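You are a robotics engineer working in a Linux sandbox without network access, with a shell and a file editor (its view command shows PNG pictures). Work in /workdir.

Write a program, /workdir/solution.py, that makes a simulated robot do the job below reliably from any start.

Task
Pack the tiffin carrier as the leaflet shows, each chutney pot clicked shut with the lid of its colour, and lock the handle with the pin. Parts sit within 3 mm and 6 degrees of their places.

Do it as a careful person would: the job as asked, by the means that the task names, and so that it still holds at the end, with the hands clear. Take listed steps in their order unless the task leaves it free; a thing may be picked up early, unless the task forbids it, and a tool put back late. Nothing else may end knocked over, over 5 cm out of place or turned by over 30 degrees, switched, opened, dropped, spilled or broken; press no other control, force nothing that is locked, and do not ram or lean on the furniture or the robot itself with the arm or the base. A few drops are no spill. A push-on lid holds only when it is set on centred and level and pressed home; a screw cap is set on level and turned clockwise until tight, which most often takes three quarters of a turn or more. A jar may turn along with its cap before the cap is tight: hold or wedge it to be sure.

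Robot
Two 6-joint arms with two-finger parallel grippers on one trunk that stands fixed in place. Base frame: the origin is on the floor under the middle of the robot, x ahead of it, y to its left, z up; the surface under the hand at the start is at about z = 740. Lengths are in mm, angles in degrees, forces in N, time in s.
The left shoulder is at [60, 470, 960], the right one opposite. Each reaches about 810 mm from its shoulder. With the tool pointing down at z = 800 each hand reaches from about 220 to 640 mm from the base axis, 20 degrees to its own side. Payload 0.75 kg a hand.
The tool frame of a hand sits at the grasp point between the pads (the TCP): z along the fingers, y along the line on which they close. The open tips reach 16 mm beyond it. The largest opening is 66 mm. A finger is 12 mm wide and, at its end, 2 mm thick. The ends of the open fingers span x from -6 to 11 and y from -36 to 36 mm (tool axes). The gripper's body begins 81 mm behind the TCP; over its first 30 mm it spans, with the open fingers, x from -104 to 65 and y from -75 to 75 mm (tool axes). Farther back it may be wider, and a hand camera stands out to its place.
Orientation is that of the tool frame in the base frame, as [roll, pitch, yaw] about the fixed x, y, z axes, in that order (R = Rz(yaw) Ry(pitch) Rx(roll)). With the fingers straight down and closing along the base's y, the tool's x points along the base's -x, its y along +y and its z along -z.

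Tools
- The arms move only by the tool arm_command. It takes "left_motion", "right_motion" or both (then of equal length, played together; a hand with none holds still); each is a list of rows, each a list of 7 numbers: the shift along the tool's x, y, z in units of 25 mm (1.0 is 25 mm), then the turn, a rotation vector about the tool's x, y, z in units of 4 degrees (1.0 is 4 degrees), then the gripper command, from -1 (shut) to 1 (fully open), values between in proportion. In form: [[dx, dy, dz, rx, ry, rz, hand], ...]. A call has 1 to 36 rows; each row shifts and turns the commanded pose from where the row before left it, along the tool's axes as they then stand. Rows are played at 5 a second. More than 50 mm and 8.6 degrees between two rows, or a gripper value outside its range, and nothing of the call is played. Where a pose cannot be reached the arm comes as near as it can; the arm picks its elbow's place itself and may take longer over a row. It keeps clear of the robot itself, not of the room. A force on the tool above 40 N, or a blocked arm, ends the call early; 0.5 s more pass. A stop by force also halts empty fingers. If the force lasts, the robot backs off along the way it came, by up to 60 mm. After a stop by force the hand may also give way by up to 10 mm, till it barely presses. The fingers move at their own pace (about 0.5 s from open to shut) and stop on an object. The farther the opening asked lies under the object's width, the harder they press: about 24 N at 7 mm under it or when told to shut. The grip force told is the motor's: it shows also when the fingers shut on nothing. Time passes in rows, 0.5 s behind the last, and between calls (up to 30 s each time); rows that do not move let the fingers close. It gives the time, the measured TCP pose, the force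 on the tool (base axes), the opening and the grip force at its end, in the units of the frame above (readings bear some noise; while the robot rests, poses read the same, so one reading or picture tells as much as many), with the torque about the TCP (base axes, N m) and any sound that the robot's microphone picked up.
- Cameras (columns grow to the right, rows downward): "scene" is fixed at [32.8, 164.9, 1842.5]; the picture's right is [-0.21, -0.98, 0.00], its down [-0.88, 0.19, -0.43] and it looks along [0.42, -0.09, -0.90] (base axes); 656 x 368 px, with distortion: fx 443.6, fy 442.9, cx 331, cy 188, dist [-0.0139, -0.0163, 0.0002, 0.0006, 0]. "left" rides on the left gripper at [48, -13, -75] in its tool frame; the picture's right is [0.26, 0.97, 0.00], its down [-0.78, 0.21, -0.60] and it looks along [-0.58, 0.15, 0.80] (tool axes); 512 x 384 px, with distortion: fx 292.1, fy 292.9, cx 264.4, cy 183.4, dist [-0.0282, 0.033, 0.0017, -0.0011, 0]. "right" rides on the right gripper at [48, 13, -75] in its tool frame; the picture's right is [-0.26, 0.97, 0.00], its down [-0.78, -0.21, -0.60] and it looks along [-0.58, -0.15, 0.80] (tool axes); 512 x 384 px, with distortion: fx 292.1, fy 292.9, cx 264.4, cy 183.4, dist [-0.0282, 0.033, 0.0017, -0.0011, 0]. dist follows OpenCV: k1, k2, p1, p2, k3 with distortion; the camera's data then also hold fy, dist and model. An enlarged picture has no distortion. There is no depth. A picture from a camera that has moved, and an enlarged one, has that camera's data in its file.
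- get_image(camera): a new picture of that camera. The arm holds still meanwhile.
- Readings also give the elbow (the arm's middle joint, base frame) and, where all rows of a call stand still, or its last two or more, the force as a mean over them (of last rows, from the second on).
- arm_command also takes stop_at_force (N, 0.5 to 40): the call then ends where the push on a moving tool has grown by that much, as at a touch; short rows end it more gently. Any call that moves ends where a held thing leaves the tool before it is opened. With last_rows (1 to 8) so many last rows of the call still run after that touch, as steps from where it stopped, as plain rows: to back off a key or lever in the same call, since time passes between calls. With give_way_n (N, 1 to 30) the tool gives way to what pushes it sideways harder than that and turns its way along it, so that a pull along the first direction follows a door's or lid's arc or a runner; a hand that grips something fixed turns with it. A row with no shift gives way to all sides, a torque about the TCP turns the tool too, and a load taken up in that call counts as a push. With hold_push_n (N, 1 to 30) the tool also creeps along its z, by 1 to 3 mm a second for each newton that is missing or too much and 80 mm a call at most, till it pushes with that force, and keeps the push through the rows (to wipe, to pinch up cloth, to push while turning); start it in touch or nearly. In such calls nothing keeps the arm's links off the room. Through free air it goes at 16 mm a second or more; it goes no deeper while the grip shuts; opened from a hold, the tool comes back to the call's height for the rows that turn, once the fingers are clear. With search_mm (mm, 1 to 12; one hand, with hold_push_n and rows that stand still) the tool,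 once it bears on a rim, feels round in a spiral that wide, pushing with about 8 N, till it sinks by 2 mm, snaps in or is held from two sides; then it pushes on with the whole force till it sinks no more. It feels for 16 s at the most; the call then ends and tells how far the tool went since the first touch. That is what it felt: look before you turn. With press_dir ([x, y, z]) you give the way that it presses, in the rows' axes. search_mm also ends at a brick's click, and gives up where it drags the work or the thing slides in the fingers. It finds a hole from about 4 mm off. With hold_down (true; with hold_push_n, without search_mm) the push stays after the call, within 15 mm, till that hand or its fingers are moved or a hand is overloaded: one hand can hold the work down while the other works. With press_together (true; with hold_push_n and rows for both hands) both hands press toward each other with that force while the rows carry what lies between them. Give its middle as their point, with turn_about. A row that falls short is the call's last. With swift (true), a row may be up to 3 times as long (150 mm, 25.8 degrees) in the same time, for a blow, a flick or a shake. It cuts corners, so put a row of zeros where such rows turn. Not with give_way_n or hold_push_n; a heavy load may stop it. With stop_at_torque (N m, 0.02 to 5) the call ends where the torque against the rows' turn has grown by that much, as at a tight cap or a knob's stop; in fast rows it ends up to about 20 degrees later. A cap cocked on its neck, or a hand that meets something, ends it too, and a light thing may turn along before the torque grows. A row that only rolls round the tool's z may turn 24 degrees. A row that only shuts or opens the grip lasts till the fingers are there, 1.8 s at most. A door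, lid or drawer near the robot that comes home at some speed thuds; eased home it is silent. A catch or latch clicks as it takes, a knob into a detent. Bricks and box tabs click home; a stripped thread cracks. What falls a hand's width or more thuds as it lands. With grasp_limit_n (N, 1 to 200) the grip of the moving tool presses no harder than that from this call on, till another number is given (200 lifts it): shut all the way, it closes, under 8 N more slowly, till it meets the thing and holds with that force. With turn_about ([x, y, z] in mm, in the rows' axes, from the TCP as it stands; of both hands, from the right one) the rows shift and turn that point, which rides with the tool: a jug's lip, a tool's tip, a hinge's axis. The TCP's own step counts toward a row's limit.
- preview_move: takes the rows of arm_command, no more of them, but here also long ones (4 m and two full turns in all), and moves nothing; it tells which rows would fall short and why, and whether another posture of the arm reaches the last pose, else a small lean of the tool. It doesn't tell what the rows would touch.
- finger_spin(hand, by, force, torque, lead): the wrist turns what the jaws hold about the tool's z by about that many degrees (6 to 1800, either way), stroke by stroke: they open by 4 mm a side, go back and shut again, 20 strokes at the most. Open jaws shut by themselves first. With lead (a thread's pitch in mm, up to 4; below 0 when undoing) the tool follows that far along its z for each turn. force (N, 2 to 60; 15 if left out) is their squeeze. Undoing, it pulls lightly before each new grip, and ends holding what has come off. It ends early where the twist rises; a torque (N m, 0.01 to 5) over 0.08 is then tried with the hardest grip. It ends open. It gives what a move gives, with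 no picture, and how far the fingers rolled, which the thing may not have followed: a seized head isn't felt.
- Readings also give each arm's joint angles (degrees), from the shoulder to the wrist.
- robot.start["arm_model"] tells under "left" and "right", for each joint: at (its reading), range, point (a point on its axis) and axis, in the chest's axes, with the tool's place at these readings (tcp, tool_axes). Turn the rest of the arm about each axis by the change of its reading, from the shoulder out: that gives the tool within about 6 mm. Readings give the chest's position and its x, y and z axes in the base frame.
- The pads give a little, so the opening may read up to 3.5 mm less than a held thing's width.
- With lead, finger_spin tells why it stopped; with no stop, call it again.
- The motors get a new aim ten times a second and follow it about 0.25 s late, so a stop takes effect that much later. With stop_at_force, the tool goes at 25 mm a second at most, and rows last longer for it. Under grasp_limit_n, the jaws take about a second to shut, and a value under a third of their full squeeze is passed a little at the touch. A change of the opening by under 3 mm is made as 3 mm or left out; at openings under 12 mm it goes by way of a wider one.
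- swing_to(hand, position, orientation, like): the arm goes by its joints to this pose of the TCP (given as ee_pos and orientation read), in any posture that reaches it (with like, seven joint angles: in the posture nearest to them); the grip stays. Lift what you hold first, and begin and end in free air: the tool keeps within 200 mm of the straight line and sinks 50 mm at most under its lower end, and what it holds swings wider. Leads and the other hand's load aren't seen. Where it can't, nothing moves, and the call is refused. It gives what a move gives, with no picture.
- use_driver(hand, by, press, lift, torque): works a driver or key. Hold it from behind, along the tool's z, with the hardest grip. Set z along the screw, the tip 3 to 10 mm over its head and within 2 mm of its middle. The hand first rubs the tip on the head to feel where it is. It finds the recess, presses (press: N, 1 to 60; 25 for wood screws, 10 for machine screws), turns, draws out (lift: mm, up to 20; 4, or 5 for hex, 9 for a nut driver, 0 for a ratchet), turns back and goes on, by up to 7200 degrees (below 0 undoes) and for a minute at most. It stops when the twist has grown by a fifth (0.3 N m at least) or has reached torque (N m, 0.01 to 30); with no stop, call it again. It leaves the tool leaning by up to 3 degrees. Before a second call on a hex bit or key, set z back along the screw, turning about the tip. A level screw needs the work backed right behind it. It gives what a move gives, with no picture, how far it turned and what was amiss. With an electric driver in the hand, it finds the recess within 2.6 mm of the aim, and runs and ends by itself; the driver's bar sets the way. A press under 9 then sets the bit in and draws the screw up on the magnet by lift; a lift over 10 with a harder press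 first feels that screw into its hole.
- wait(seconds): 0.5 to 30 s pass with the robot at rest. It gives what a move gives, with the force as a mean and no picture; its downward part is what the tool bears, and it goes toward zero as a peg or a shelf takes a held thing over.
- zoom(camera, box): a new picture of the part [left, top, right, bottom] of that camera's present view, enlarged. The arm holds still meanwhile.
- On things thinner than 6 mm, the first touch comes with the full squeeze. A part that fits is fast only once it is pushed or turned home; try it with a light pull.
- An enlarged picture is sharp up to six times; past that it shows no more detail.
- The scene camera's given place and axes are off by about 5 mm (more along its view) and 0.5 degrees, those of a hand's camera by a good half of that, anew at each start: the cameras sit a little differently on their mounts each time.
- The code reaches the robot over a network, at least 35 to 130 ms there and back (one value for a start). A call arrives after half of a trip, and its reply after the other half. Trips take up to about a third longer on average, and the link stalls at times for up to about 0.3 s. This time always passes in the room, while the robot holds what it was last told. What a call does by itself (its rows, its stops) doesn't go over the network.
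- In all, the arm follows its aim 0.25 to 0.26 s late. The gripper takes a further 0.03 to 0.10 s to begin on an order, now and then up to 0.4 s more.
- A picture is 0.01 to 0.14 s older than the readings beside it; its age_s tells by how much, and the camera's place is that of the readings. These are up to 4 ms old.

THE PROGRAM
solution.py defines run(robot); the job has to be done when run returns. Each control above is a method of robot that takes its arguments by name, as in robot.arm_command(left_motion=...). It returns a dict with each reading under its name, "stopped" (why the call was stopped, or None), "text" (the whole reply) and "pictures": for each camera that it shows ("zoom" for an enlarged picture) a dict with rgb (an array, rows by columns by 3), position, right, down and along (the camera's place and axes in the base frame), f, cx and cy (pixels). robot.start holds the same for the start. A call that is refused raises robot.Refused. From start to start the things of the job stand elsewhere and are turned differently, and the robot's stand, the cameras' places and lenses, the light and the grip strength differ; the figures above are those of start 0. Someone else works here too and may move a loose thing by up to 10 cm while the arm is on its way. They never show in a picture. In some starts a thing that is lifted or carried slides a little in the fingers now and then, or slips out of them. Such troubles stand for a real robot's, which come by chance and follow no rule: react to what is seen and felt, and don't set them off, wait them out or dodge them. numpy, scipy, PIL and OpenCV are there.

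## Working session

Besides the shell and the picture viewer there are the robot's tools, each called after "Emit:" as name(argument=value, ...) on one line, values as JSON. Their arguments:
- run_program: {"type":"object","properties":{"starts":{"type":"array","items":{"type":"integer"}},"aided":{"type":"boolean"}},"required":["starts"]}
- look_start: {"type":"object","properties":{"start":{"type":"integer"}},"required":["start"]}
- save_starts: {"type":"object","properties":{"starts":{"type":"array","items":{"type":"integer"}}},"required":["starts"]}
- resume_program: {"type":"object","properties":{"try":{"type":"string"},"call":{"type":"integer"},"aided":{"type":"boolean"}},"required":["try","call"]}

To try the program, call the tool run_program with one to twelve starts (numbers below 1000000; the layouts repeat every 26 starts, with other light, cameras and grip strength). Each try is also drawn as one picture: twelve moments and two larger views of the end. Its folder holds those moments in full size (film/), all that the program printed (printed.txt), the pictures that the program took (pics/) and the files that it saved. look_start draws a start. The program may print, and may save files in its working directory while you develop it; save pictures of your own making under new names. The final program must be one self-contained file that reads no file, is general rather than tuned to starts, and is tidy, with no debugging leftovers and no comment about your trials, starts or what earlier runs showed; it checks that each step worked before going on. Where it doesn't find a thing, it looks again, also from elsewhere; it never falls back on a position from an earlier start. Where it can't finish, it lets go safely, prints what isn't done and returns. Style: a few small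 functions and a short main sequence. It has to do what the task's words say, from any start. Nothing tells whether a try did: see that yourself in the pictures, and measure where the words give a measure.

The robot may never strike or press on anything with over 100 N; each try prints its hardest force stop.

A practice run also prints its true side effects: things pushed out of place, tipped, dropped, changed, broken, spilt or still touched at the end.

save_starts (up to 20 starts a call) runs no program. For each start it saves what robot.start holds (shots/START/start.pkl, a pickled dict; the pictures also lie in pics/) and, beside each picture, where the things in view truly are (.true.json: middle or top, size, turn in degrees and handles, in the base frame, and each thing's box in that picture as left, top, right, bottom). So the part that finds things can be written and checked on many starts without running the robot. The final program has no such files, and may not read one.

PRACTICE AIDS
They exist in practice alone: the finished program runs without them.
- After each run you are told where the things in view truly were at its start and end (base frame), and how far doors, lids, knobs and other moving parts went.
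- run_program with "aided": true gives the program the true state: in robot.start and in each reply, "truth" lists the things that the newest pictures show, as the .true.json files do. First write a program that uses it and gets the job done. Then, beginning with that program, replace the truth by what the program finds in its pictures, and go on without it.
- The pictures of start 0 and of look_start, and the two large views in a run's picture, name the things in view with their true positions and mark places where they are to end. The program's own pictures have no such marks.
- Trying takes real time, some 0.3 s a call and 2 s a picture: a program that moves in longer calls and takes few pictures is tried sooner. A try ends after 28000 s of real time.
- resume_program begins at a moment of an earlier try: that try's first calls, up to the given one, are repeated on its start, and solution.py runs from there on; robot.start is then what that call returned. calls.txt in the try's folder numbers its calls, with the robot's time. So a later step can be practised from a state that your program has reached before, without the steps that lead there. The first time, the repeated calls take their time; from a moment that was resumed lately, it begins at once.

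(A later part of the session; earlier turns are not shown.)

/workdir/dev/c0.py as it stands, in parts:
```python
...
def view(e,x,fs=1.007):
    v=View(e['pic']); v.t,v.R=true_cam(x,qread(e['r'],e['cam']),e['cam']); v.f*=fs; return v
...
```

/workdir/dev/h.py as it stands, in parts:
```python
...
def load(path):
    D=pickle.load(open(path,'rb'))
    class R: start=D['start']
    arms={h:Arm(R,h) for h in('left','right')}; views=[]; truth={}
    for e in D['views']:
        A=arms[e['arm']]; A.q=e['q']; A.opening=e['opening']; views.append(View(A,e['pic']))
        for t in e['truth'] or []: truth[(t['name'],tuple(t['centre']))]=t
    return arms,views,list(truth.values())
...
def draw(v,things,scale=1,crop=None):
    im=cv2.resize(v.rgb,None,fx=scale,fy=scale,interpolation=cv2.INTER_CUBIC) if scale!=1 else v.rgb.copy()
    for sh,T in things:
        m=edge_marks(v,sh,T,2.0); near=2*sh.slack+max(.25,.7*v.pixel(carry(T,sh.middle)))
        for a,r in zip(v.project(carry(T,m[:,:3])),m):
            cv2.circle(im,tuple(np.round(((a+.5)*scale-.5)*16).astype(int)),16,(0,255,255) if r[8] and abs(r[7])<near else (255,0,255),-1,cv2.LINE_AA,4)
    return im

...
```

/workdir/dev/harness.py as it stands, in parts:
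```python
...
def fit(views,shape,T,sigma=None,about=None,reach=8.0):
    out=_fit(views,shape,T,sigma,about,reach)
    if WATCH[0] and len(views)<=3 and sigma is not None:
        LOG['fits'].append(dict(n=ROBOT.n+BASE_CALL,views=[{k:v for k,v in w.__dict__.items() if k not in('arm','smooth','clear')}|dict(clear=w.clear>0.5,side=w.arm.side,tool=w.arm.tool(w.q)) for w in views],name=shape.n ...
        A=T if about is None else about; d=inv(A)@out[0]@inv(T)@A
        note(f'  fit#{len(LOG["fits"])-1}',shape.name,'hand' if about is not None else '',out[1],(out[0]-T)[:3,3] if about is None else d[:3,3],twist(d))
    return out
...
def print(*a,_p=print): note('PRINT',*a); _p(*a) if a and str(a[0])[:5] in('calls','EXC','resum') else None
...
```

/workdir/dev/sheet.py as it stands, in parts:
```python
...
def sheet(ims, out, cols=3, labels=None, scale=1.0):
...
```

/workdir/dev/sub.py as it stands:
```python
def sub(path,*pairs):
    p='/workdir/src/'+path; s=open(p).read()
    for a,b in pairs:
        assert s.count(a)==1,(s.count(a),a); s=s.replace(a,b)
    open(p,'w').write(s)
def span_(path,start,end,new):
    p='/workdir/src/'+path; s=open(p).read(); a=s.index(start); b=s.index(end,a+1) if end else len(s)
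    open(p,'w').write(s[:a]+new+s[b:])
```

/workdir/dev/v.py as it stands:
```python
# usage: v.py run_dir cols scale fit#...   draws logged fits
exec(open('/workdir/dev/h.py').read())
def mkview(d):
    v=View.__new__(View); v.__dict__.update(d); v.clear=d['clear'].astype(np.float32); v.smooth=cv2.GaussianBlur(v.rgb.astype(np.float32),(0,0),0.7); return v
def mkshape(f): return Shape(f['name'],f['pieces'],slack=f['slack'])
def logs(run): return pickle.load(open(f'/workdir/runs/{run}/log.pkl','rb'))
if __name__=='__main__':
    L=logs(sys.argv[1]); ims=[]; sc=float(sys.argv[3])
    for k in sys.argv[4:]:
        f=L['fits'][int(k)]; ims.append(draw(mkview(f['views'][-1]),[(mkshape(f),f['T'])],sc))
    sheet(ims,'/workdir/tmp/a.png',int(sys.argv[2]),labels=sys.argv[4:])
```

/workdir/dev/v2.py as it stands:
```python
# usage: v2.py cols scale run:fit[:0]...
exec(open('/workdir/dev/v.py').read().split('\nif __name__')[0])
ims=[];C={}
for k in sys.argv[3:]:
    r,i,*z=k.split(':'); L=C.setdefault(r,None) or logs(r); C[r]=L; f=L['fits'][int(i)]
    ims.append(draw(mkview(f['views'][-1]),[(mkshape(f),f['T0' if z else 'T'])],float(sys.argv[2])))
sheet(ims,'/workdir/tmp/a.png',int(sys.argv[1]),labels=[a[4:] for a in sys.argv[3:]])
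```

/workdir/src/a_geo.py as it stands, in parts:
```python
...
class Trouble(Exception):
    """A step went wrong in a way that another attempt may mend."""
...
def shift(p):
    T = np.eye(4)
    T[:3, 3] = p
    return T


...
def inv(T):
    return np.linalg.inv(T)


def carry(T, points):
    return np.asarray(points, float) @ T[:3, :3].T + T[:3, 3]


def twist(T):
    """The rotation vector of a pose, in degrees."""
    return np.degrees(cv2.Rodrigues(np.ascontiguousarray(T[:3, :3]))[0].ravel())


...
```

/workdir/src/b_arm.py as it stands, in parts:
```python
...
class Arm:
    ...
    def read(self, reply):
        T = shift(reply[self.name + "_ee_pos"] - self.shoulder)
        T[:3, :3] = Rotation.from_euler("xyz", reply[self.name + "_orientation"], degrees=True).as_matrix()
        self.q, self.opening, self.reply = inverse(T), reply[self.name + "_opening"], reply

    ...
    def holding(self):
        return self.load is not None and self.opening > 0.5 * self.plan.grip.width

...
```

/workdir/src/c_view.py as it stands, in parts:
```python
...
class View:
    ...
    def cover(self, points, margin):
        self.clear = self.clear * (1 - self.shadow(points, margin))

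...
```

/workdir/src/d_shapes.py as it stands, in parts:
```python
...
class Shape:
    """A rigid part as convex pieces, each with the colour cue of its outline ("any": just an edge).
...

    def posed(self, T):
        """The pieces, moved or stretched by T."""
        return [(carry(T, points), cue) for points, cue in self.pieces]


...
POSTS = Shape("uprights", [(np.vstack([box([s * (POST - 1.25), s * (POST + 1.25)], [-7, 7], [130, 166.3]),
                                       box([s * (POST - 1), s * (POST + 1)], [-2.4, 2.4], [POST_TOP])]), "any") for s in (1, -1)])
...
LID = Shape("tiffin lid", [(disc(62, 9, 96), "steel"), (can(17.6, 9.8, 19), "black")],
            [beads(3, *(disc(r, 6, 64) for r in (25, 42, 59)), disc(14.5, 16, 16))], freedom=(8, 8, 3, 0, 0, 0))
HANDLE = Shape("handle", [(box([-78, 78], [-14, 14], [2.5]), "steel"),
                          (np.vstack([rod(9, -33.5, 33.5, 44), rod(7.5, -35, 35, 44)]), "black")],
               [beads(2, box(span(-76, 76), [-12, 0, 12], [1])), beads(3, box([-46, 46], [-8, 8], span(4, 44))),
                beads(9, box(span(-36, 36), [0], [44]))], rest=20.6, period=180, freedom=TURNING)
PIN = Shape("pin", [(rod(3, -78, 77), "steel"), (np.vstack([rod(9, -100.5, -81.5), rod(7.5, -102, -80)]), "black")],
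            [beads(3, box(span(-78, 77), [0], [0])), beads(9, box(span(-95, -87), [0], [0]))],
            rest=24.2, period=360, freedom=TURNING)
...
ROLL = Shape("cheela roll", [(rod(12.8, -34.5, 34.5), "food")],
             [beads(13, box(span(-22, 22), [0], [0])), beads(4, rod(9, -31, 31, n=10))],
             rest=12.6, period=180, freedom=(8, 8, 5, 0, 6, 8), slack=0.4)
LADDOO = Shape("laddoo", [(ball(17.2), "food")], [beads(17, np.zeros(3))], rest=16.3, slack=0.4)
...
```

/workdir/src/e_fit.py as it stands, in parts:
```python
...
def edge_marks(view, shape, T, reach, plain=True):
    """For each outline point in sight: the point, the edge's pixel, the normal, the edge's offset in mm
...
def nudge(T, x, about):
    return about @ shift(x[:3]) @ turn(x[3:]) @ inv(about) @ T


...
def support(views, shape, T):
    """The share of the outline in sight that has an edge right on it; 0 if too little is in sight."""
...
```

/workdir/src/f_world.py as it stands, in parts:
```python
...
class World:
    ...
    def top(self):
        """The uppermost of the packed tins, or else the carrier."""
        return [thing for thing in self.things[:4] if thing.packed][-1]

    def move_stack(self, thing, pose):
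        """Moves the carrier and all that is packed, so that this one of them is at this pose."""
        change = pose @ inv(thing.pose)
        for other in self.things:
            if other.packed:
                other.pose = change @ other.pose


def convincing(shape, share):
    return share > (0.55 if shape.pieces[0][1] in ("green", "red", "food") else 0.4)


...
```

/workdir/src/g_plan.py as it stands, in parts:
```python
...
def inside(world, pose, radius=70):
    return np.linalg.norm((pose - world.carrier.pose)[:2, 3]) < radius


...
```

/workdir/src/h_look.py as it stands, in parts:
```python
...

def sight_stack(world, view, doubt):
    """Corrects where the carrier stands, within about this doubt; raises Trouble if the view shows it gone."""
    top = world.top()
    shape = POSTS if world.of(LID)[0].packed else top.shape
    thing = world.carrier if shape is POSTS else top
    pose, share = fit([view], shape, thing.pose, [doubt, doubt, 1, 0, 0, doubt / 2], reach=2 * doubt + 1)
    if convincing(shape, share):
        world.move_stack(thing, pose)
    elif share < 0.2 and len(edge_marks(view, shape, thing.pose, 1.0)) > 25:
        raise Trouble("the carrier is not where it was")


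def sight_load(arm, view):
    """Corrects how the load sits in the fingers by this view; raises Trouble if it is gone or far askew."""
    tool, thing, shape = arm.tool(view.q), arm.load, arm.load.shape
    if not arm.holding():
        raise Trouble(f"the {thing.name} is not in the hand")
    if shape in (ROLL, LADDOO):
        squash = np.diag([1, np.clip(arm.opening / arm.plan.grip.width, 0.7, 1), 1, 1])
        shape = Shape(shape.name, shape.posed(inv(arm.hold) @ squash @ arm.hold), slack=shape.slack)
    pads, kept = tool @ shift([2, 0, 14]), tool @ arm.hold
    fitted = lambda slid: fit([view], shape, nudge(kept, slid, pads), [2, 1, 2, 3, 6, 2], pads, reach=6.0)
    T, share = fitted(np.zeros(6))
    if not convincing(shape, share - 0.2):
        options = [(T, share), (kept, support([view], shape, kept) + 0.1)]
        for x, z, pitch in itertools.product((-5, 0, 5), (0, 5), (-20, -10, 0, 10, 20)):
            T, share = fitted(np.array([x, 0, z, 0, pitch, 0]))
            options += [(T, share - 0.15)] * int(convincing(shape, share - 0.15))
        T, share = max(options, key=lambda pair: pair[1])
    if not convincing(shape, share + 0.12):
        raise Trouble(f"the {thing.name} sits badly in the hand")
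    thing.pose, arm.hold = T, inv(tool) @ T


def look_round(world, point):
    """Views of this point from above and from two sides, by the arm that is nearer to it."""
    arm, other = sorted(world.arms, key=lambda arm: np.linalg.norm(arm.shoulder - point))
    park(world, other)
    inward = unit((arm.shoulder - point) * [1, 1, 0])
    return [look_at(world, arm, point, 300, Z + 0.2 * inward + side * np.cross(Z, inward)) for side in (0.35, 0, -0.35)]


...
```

View /workdir/tmp/a.png

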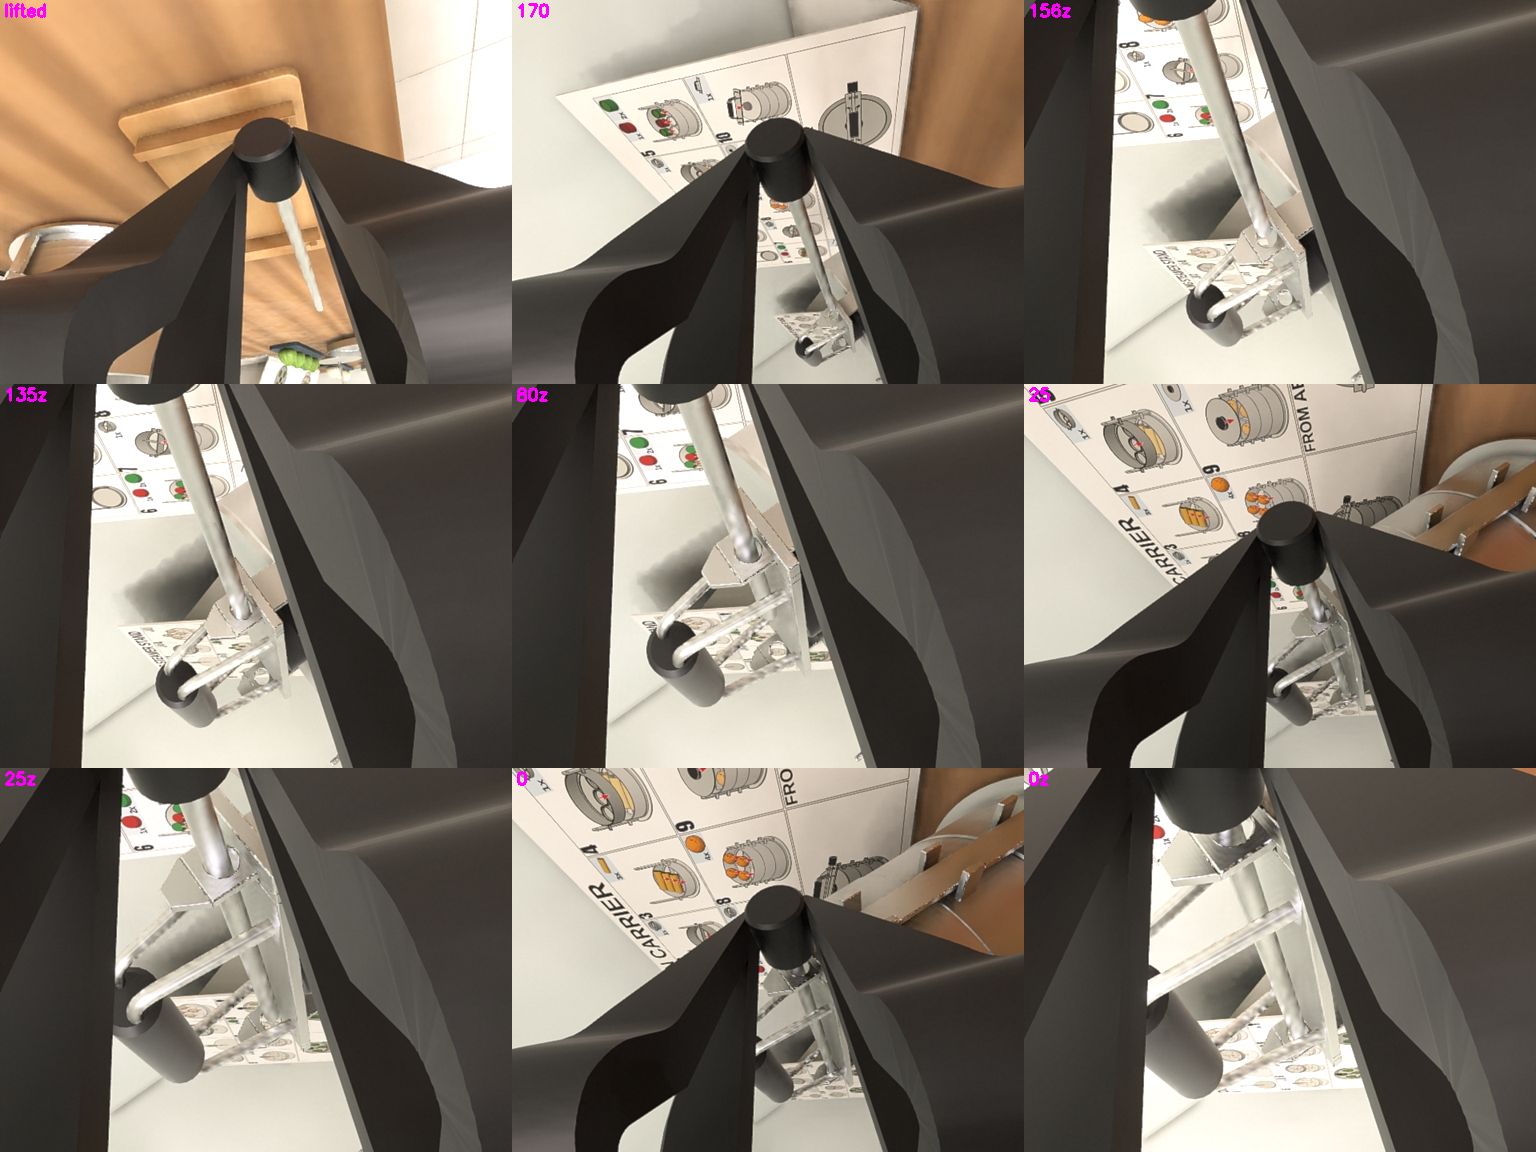

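```bash
cd /workdir && for s in 1 2 5; do echo start $s; awk '/PLAN cheela roll left.* d1[0-9]/{p=1} p&&/roll|ribbed|jaws (0|29)/{print} /SEEN/{p=0}' runs/019_start$s/notes.txt | grep -v checkpoint | cut -c1-125| sed 's/cheela //' | awk '{k=$1; c[k]++; if(c[k]<=3) print}' | grep -v "roll  "; done | head -75
```

```text
start 1
[125] PLAN roll left 0.78 l-8 t0 d14 [326.2 399.6 753.1] -> [482.6 187.4 762.7]
[135]   jaws 0.00 -> 21.90 F 4.30 miss [-0.4  0.6  0.4] [-0.4  0.5  0.3]
[138]   fit#14 roll hand 0.99 [-0.3 -0.2  1.2] [-0.2 -2.1  0.2]
[143]   fit#15 roll hand 0.99 [-0.2  0.1  0.3] [-0.2 -0.6 -0.1]
[143]   fit#16 ribbed tin  0.72 [ 0.3 -0.2  0. ] [ 0.  0. -0.]
[146]   fit#17 roll hand 1.00 [-0.1 -0.   0.1] [-0.3 -0.2  0.1]
[146]   fit#18 ribbed tin  0.69 [ 0.1 -0.1 -0.3] [0.  0.  0.2]
[150]   jaws 29.00 -> 28.80 F 0.10 miss [-0.3  0.4 -1.5] [-0.2  0.4 -1.5]
[155]   fit#19 ribbed tin  0.98 [-0.2  0.2  0.8] [ 0.   0.  -0.3]
[155] SEEN roll [ 0.3 -0.1 -1.1] [-0.1  0.2  1.3] 1.00 [([0.0, 31.0, 23.0], 0.0, 0)]
[180] PLAN roll left 0.80 l0 t0 d14 [361.2  15.4 752.5] -> [545.9 186.5 763.3]
[190]   jaws 0.00 -> 21.30 F 2.50 miss [0.3 0.6 0.7] [0.1 0.4 0.7]
[193]   fit#27 roll hand 0.93 [ 0.3 -0.5  1.5] [-0.  -1.6 -0. ]
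[198]   fit#28 roll hand 0.96 [-0.   0.1  0.2] [ 0.  -0.2  0. ]
[198]   fit#29 ribbed tin  0.68 [-0.3 -0.3 -0.4] [0.  0.  0.5]
[201]   fit#30 roll hand 0.97 [-0.1 -0.1 -0.4] [-0.   0.7  0. ]
[201]   fit#31 ribbed tin  0.94 [0.9 0.6 0. ] [0.  0.  0.1]
[204]   jaws 29.00 -> 29.40 F 0.00 miss [-0.3 -0.7  0.5] [-0.4 -0.7  0.4]
[209]   fit#32 ribbed tin  0.94 [ 0.1 -0.2  0. ] [ 0.   0.  -0.5]
[209] SEEN roll [ 2.2  0.1 -1. ] [ 0.  -0.2  0.5] 1.00 [([0.0, 31.0, 23.0], 0.0, 0), ([2.0, -33.0, 23.0], 180.0, 0)]
[233] PLAN roll left 0.61 l0 t18 d12 [308.7 -42.9 753.2] -> [515.  187.  762.9]
[243]   jaws 0.00 -> 20.70 F 6.70 miss [-0.1 -0.1 -0.9] [-0.2  0.1 -1.1]
[246]   fit#40 roll hand 0.97 [-0.   0.8 -0.2] [ 0.2  0.8 -0.3]
[251]   fit#41 roll hand 0.93 [0.  0.2 0.3] [-0.2 -0.3 -0.1]
[251]   fit#42 ribbed tin  0.86 [-0.9  0.2 -0.1] [ 0.   0.  -0.1]
[254]   fit#43 roll hand 0.87 [-0.5 -0.2  0.8] [-0.4 -0.2  0.2]
[254]   fit#44 ribbed tin  0.85 [ 0.7 -0.3 -0.2] [0.  0.  0.2]
[258]   jaws 29.00 -> 29.10 F 0.00 miss [ 0.6 -0.4  1. ] [ 0.2 -0.3  0.8]
[263]   fit#45 ribbed tin  0.98 [-0.3 -0.1  0.4] [0. 0. 0.]
[263] SEEN roll [ 1.5  0.3 -0.7] [ 0.   0.1 -0.9] 0.98 [([0.0, 31.0, 23.0], 0.0, 0), ([2.0, -33.0, 23.0], 180.0, 0), (
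start 2
[125] PLAN roll left 0.83 l8 t0 d14 [408.9  -8.9 754.4] -> [455.3  78.  762.6]
[136]   jaws 0.00 -> 22.60 F 9.60 miss [-0.8  0.4 -0.8] [-0.8  0.4 -0.7]
[139]   fit#14 roll hand 0.96 [0.1 0.2 1.4] [ 0.1 -2.9 -0.1]
[144]   fit#15 roll hand 1.00 [0.1 0.1 0.4] [ 0.  -0.4  0.4]
[144]   fit#16 ribbed tin  0.56 [-0.3 -0.3 -0. ] [ 0.   0.  -0.1]
[147]   fit#17 roll hand 0.99 [-0.1 -0.  -0.3] [-0.1  0.8 -0.3]
[147]   fit#18 ribbed tin  0.90 [ 0.7 -0.1 -0.3] [0.  0.  0.1]
[151]   jaws 29.00 -> 28.90 F 0.00 miss [-0.4 -0.3  0.5] [-0.5 -0.2  0.4]
[156]   fit#19 ribbed tin  0.90 [-0.4  0.4  0.8] [ 0.   0.  -0.1]
[156] SEEN roll [-0.3 -1.6  0.4] [ 0.2  0.3 -0. ] 1.00 [([-1.0, 30.0, 23.0], 1.0, 0)]
[180] PLAN roll left 0.90 l-8 t0 d14 [408.9  -8.8 753.4] -> [518.2  76.2 763.1]
[194]   jaws 0.00 -> 24.60 F 2.30 miss [ 0.3  1.  -0.6] [-0.6  1.4 -1.4]
[197]   fit#27 roll hand 0.86 [-0.1  1.1  1.5] [-0.2  1.5 -0.2]
[203]   fit#28 roll hand 0.90 [-0.5  0.5  1.3] [-0.1 -1.5  0.2]
[203]   fit#29 ribbed tin  0.94 [ 0.3 -0.3  0.2] [0. 0. 0.]
[206]   fit#30 roll hand 1.00 [ 1.  -0.   0.2] [-0.  -1.8  0.6]
[206]   fit#31 ribbed tin  0.90 [ 0.5 -0.3 -0.4] [ 0.   0.  -0.2]
[209]   jaws 29.00 -> 29.20 F 0.10 miss [ 0.4  0.5 -0. ] [-0.5  2.  -3.1]
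[214]   fit#32 ribbed tin  0.90 [-0.4  0.7  0.4] [0.  0.  0.3]
[214] SEEN roll [-1.2  0.1 -1. ] [ 0.  -0.2 -0. ] 1.00 [([-1.0, 30.0, 23.0], 1.0, 0), ([-2.0, -33.0, 23.0], 180.0, 0)]
[239] PLAN roll left 0.66 l0 t18 d16 [408.4  -8.4 753.2] -> [487.   77.3 763.3]
[251]   jaws 0.00 -> 21.80 F 2.10 miss [2.3 0.5 1.2] [0.9 0.9 0.9]
[254]   fit#40 roll hand 0.96 [-1.1 -0.6 -0.4] [-0.3 -1.2 -0.1]
[259]   fit#41 roll hand 0.94 [ 0.2 -0.1 -0.1] [-0.2 -0.4  0. ]
[259]   fit#42 ribbed tin  0.91 [-0.7  0.1 -0.1] [ 0.   0.  -0.1]
[262]   fit#43 roll hand 0.76 [-0.9 -0.1  0.3] [-0.4  0.9 -0. ]
[262]   fit#44 ribbed tin  0.71 [ 0.5  0.2 -0.6] [ 0.   0.  -0.1]
[267]   jaws 29.00 -> 29.20 F 0.00 miss [ 0.1 -0.8  0.6] [ 0.  -0.7  0.5]
[272]   fit#45 ribbed tin  0.94 [-0.1 -0.1  0.4] [ 0.  0. -0.]
[272] SEEN roll [ 2.5 -0.2 -0.7] [-0.1  0.1 -1.5] 0.98 [([-1.0, 30.0, 23.0], 1.0, 0), ([-2.0, -33.0, 23.0], 180.0, 0),
start 5
[130] PLAN roll left 0.80 l0 t0 d14 [417.4  40.9 754.3] -> [471.7 128.1 762.7]
[143]   jaws 0.00 -> 22.10 F 4.10 miss [ 0.2  0.7 -1.1] [ 0.4  0.4 -1.4]
[146]   fit#14 roll hand 0.97 [ 0.2 -0.6  1. ] [ 0.1 -1.   0.1]
[151]   fit#15 roll hand 0.93 [0.1 0.  0.4] [-0.1 -1.  -0.1]
[151]   fit#16 ribbed tin  0.71 [-0.4 -1.5 -0.4] [0.  0.  0.2]
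[154]   fit#17 roll hand 0.97 [-0.  -0.   0.1] [ 0.  -0.1  0.2]
[154]   fit#18 ribbed tin  0.74 [ 0.3  1.2 -0.1] [ 0.   0.  -0.1]
[158]   jaws 29.00 -> 28.60 F 0.10 miss [-0.5  0.5  0.2] [-0.6  0.2  0.3]
[163]   fit#19 ribbed tin  0.95 [-0.1  0.4  0.8] [ 0.   0.  -0.3]
[163] SEEN roll [-0.1 -0.8 -0.1] [-0.2  0.   1.1] 1.00 [([-1.0, 31.0, 23.0], 181.0, 0)]
[164] PLAN roll left 1.16 l0 t42 d16 [ 390.3 -154.8  762.7] -> [534.3 123.2 762.9]
[177]   jaws 0.00 -> 22.90 F 3.00 miss [ 0.1  0.9 -1.5] [-0.3  0.1 -0.9]
```

```bash
cd /workdir && python3 dev/v2.py 3 1 019_start1:17 019_start1:30 019_start1:43 019_start2:43 019_start2:44 019_start2:46
```

```text
(no output)
```

View /workdir/tmp/a.png

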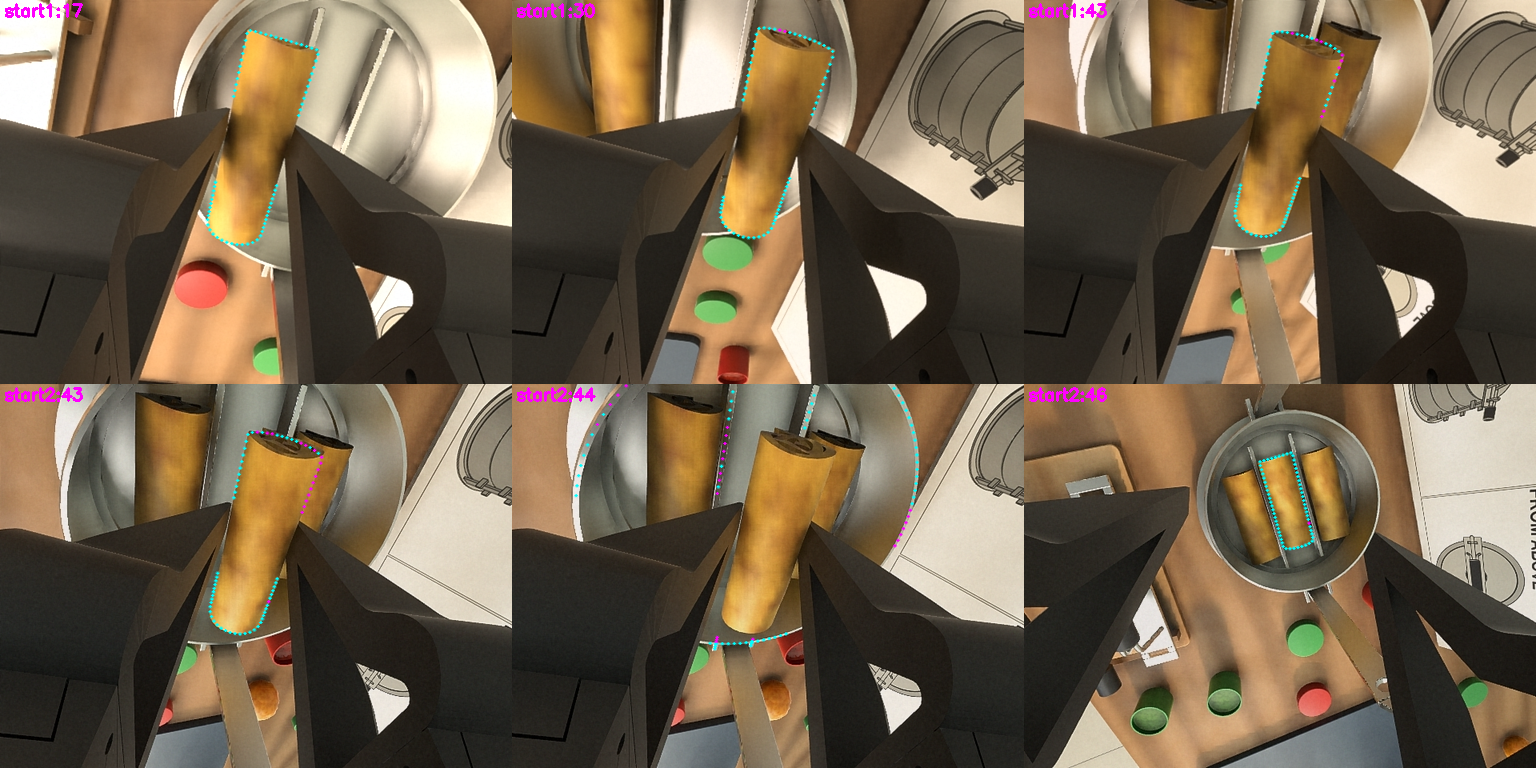

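```bash
cd /workdir && python3 dev/v2.py 2 1.5 019_start0:2 019_start0:3 019_start0:3:0 019_start0:4; grep -h "tin hand" runs/019_start[125]/notes.txt | awk '{k=$1; c[k]++; if(c[k]<=1) print}' | cut -c1-100
```

```text
[81]   fit#2 ribbed tin hand 0.67 [-0.8 -1.3  1.4] [ 0.7 -0.8 -0.2]
[86]   fit#3 ribbed tin hand 0.67 [-0.4 -0.5  0.7] [-0.8 -0.8  0.8]
[88]   fit#5 ribbed tin hand 0.65 [-1.  -0.3  0.2] [-0.6 -2.   1. ]
[277]   fit#49 three-well tin hand 0.82 [-0.  -0.9  1.2] [-0.7 -0.5 -0.3]
[283]   fit#50 three-well tin hand 0.61 [ 0.  -0.1  0. ] [ 0.1  0.4 -0. ]
[285]   fit#52 three-well tin hand 0.64 [-0.4 -0.   0.4] [-0.2  0.5 -0.1]
[604]   fit#215 quartered tin hand 0.77 [ 0.  -0.8  1. ] [ 1.  -0.9  0.3]
[609]   fit#216 quartered tin hand 0.81 [ 0.  -1.1  0.8] [-1.4  0.7 -0.3]
[611]   fit#218 quartered tin hand 0.79 [-0.4 -0.2  0. ] [-0.2  0.6 -0.3]
[290]   fit#50 three-well tin hand 0.72 [-0.3  0.   0.6] [ 0.   0.5 -0.1]
[292]   fit#52 three-well tin hand 0.67 [-0.1 -0.  -0.1] [-0.1 -0.  -0.1]
[82]   fit#2 ribbed tin hand 0.76 [ 0.3 -1.   1.1] [ 0.4  0.8 -0.3]
[87]   fit#3 ribbed tin hand 0.65 [ 0.8 -0.2  0.6] [-0.4 -1.   0.8]
[89]   fit#5 ribbed tin hand 0.70 [-0.3 -0.4  0.6] [-0.7 -0.1  0.5]
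[270]   fit#45 three-well tin hand 0.62 [ 0.4 -0.1  0.4] [ 1.3 -1.1  0.7]
[275]   fit#46 three-well tin hand 0.61 [-0.2 -0.4  0.4] [-1.1 -0.  -0.4]
[776]   fit#292 quartered tin hand 0.71 [0.  0.5 0.3] [-0.3 -0.7  0.1]
[781]   fit#293 quartered tin hand 0.76 [-0.3 -0.1 -0.1] [-0.2  0.2  0.2]
[783]   fit#295 quartered tin hand 0.73 [-0.1  0.   0. ] [0.  0.2 0.1]
```

View /workdir/tmp/a.png

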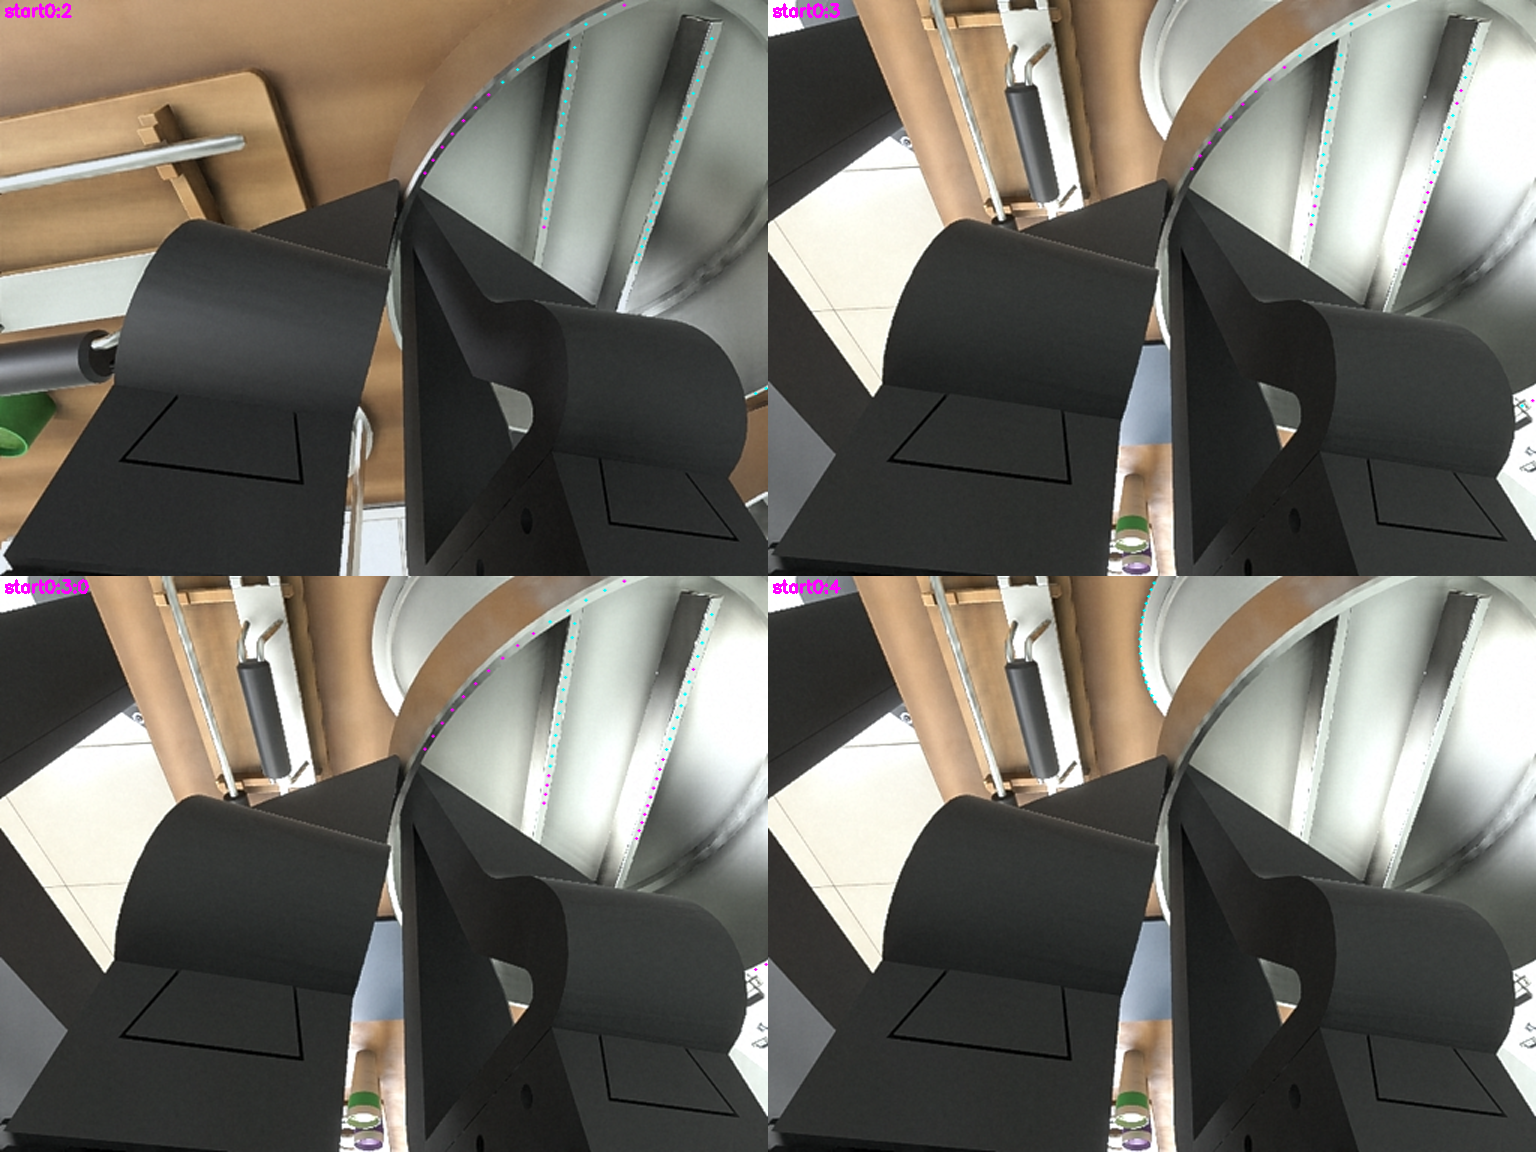

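```bash
cd /workdir && python3 - <<'E'
exec(open('dev/sub.py').read())
sub('d_shapes.py',('''    def posed(self, T):
        """The pieces, moved or stretched by T."""
        return [(carry(T, points), cue) for points, cue in self.pieces]
''','''    def squashed(self, M):
        return Shape(self.name, [(carry(M, points), cue) for points, cue in self.pieces], slack=self.slack)

    def plain(self):
        """The shape as it is seen against steel or paper, where its own steel shows by its edges alone."""
        return Shape(self.name, [(points, "any" if cue == "steel" else cue) for points, cue in self.pieces], slack=self.slack)
'''))
sub('f_world.py',('''        """The uppermost of the packed tins, or else the carrier."""
        return [thing for thing in self.things[:4] if thing.packed][-1]''','''        """The uppermost of the carrier, the tins, the lid and the handle, as far as they are packed."""
        return [thing for thing in self.things[:6] if thing.packed][-1]'''))
span_('h_look.py','def sight_stack','def look_round','''def sight_stack(world, view, doubt):
    """Corrects where the carrier stands, within about this doubt; raises Trouble if the view shows it gone."""
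    top = world.top()
    shape = top.shape.plain() if top.shape is HANDLE else top.shape
    pose, share = fit([view], shape, top.pose, [doubt, doubt, 1, 0, 0, doubt / 2 * bool(top.shape.period)], reach=2 * doubt + 1)
    if convincing(shape, share):
        world.move_stack(top, pose)
    elif share < 0.2 and len(edge_marks(view, shape, top.pose, 1.0)) > 25:
        raise Trouble("the carrier is not where it was")
    if top.shape in (LID, HANDLE):
        pose, share = fit([view], POSTS, world.carrier.pose, [1, 1, 0.7, 0, 0, 0.5], reach=2.2)
        if convincing(POSTS, share):
            world.move_stack(world.carrier, pose)


def sight_load(arm, view, fresh=False):
    """Corrects how the load sits in the fingers by this view; raises Trouble if it is gone or far askew.

    Unless the grip is fresh, what was measured before stands till a view clearly shows something else.
    """
    tool, thing, shape = arm.tool(view.q), arm.load, arm.load.shape
    if not arm.holding():
        raise Trouble(f"the {thing.name} is not in the hand")
    if shape in (ROLL, LADDOO):
        shape = shape.squashed(inv(arm.hold) @ np.diag([1, np.clip(arm.opening / arm.plan.grip.width, 0.7, 1), 1, 1]) @ arm.hold)
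    elif shape in (LID, HANDLE, PIN) and inside(arm.world, tool @ arm.hold, 200) and not fresh:
        shape = shape.plain()
    pads, kept = tool @ shift([2, 0, 14]), tool @ arm.hold
    fitted = lambda slid: fit([view], shape, nudge(kept, slid, pads), [2, 1, 2, 3, 6, 2], pads, reach=6.0)
    options = [fitted(np.zeros(6)), (kept, support([view], shape, kept) + (0 if fresh else 0.1))]
    if not convincing(shape, max(share for _, share in options) - 0.2):
        for x, z, pitch in itertools.product((-5, 0, 5), (0, 5), (-20, -10, 0, 10, 20)):
            T, share = fitted(np.array([x, 0, z, 0, pitch, 0]))
            options += [(T, share - 0.15)] * int(convincing(shape, share - 0.15))
    T, share = max(options, key=lambda pair: pair[1])
    if not convincing(shape, share + 0.12):
        raise Trouble(f"the {thing.name} sits badly in the hand")
    thing.pose, arm.hold = T, inv(tool) @ T


''')
E
cat > dev/t33.py <<'E'
exec(open('/workdir/dev/v.py').read().split('\nif __name__')[0])
L=logs('021_start1'); P=L['pics']; F=L['fits']
hold=inv(F[2]['views'][0]['tool'])@F[2]['T']; C=F[34]['T']; H=C@shift(Z*151.4)
grip=Shape('g',HANDLE.pieces[1:])
for k in ['170','156','135','80','25','0']:
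    v=mkview(P[k]); pads=v.tool@shift([2,0,14]); kept=v.tool@hold; sh=PIN.plain(); o=f'{k}: '
    for d in (0,2,-2,4,-4,8):
        T0=nudge(kept,np.array([0,0,0,0,d,0.]),pads); T,s=fit([v],sh,T0,[2,1,2,3,6,2],pads,reach=6.0); e=inv(pads)@T@inv(kept)@pads
        o+=f' | {d}: {support([v],sh,T0):.2f}->{s:.2f} p{twist(e)[1]:.1f} y{twist(e)[2]:.1f}'
    print(o); o='    push'
    v.cover(carry(kept,PIN.corners),2.0)
    for d in (0,-10,-20,-30):
        T0=H@shift(X*d); T,s=fit([v],grip,T0,[15,0.7,0.7,0,0,0],reach=8.0); o+=f' | {d}: {(inv(H)@T)[:3,3].round(1)} {s:.2f}'
    T,s=fit([v],HANDLE.plain(),H,[1.5,1.5,1,0,0,0.7],reach=4.0); o+=f' plain {s:.2f} {(inv(H)@T)[:3,3].round(1)}'
    print(o)
f=F[36]; v=mkview(f['views'][0]); T,s=fit([v],PIN.plain(),f['T0'],f['sigma'],reach=7.0); print(s,(inv(f['T0'])@T)[:3,3],twist(inv(f['T0'])@T))
sheet([draw(v,[(PIN.plain(),T),(POSTS,F[35]['T'])],2)],'/workdir/tmp/a.png',1)
E
python3 dev/t33.py; grep -h "handle hand\|tiffin lid hand\|uprights" runs/019_start[15]/notes.txt | awk '{k=$1; c[k]++; if(c[k]<=2) print}' | cut -c1-90 | head -24
```

```text
170:  | 0: 0.89->0.86 p-0.0 y-0.1 | 2: 0.78->0.85 p0.5 y-0.1 | -2: 0.72->0.82 p-1.1 y-0.3 | 4: 0.57->0.85 p1.7 y0.1 | -4: 0.53->0.83 p-2.0 y-0.4 | 8: 0.23->0.85 p3.3 y0.2
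    push | 0: [ 7.1  0.  -0.4] 0.14 | -10: [ 6.6  0.1 -0.3] 0.14 | -20: [ 4.2  0.2 -0.3] 0.32 | -30: [-23.    0.1  -0. ] 0.08 plain 0.50 [ 0.1  0.2 -0.3]
156:  | 0: 0.83->0.84 p-0.3 y-0.2 | 2: 0.83->0.81 p1.2 y-0.0 | -2: 0.64->0.79 p-1.2 y-0.4 | 4: 0.61->0.82 p1.2 y0.0 | -4: 0.59->0.86 p-2.8 y-0.7 | 8: 0.25->0.82 p4.1 y0.2
    push | 0: [10.9  0.1 -0.2] 0.41 | -10: [ 4.4  0.  -0.3] 0.26 | -20: [ 2.6  0.1 -0.3] 0.26 | -30: [-27.    0.   -0.1] 0.04 plain 0.40 [ 0.1  0.3 -0.3]
135:  | 0: 0.80->0.90 p0.1 y-0.3 | 2: 0.83->0.89 p0.1 y-0.3 | -2: 0.57->0.85 p-1.2 y-0.5 | 4: 0.61->0.84 p1.5 y0.0 | -4: 0.54->0.80 p-2.7 y-0.7 | 8: 0.25->0.84 p2.8 y0.1
    push | 0: [ 8.4 -0.  -0.4] 0.29 | -10: [ 7.1  0.  -0.5] 0.38 | -20: [ 6.   0.1 -0.6] 0.42 | -30: [-27.5  -0.   -0.2] 0.04 plain 0.42 [ 0.3  0.4 -1.1]
80:  | 0: 0.63->0.67 p-0.1 y-0.3 | 2: 0.72->0.77 p0.9 y-0.2 | -2: 0.58->0.63 p-1.6 y-0.2 | 4: 0.62->0.78 p1.7 y-0.3 | -4: 0.57->0.63 p-1.6 y-0.2 | 8: 0.46->0.79 p3.7 y-0.0
    push | 0: [ 7.1 -0.  -0.4] 0.23 | -10: [ 5.2  0.  -0.4] 0.19 | -20: [ 4.   0.1 -0.4] 0.19 | -30: [-6.3  0.2 -0.2] 0.06 plain 0.44 [ 0.4  0.3 -1.7]
25:  | 0: 0.58->0.73 p0.5 y-0.5 | 2: 0.69->0.76 p1.6 y-0.3 | -2: 0.59->0.79 p-1.2 y-0.5 | 4: 0.53->0.74 p1.5 y-0.3 | -4: 0.55->0.67 p-2.7 y-0.7 | 8: 0.43->0.73 p2.8 y-0.1
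    push | 0: [-2.1 -0.1 -0.5] 0.12 | -10: [-3.2 -0.  -0.5] 0.08 | -20: [-5.6  0.1 -0.5] 0.08 | -30: [-32.8  -0.1  -0.2] 0.10 plain 0.76 [ 0.3 -0.5 -2.3]
0:  | 0: 0.66->0.72 p0.4 y-0.4 | 2: 0.68->0.68 p1.1 y-0.2 | -2: 0.61->0.73 p-0.7 y-0.4 | 4: 0.53->0.69 p1.9 y-0.1 | -4: 0.56->0.62 p-1.9 y-0.3 | 8: 0.44->0.70 p3.6 y0.2
    push | 0: [ 0.4 -0.  -0.3] 0.09 | -10: [ 0.4  0.  -0.4] 0.13 | -20: [-5.7  0.1 -0.1] 0.05 | -30: [-22.3   0.1  -0. ] 0.06 plain 0.93 [ 0.1 -0.5 -2.5]
0.9243697478991597 [-0.18 -0.05 -1.28] [ 0.24 -0.04  1.24]
[830]   fit#301 tiffin lid hand 0.87 [-0.1 -0.3 -0.1] [-0.7 -0.7  0.1]
[835]   fit#302 tiffin lid hand 0.75 [ 0.4  0.2 -0.6] [-0.  -1.9  0.1]
[837]   fit#304 tiffin lid hand 0.77 [ 0. -0. -0.] [-0.1 -0.1  0.1]
[859]   fit#309 handle hand 0.71 [-0.2  0.7  0.6] [ 0.1 -0.9 -0.3]
[864]   fit#310 handle hand 0.56 [-0.   0.  -0.1] [ 0.2  0.8 -0.1]
[864]   fit#311 uprights  0.00 [ 0. -0.  0.] [0. 0. 0.]
[866]   fit#312 handle hand 0.57 [ 0.  -0.  -0.1] [ 1.1  0.3 -0. ]
[866]   fit#313 uprights  0.00 [ 0. -0.  0.] [0. 0. 0.]
[877]   fit#314 uprights  0.82 [-0.2  0.9  0.1] [ 0.  0. -0.]
[922]   fit#351 uprights  0.61 [-0.   0.4 -0.1] [0.  0.  0.1]
[941]   fit#386 uprights  0.56 [ 0.3 -0.  -0.3] [0. 0. 0.]
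[943]   fit#418 uprights  0.60 [ 0.2 -0.1  0.2] [0.  0.  0.5]
[945]   fit#420 uprights  0.00 [-0.2 -0.  -0.2] [ 0.   0.  -0.1]
[947]   fit#422 uprights  0.00 [-0.1  0.   0.1] [ 0.  0. -0.]
[949]   fit#424 uprights  0.00 [-0.  -0.  -0.1] [ 0.  0. -0.]
[952]   fit#426 uprights  0.31 [-0.2 -0.  -0.1] [ 0.   0.  -0.1]
[954]   fit#428 uprights  0.27 [-0.5  0.1  0.2] [ 0.  0. -0.]
[956]   fit#430 uprights  0.29 [-0.3  0.   0.1] [ 0.   0.  -0.1]
[962]   fit#431 uprights  0.65 [ 0.2 -0.2 -0.3] [ 0.   0.  -0.3]
[982]   fit#435 uprights  0.68 [-0.7 -0.   0. ] [ 0.   0.  -0.1]
[1002]   fit#470 uprights  0.40 [ 0.2 -0.  -0.4] [ 0.   0.  -0.1]
[1004]   fit#502 uprights  0.00 [-0.9  0.1 -0.2] [ 0.   0.  -0.3]
[1036]   fit#536 uprights  0.71 [-0.3 -0.1 -0. ] [0.  0.  0.1]
[1056]   fit#571 uprights  0.44 [-0.1  0.  -0. ] [ 0.   0.  -0.2]
```

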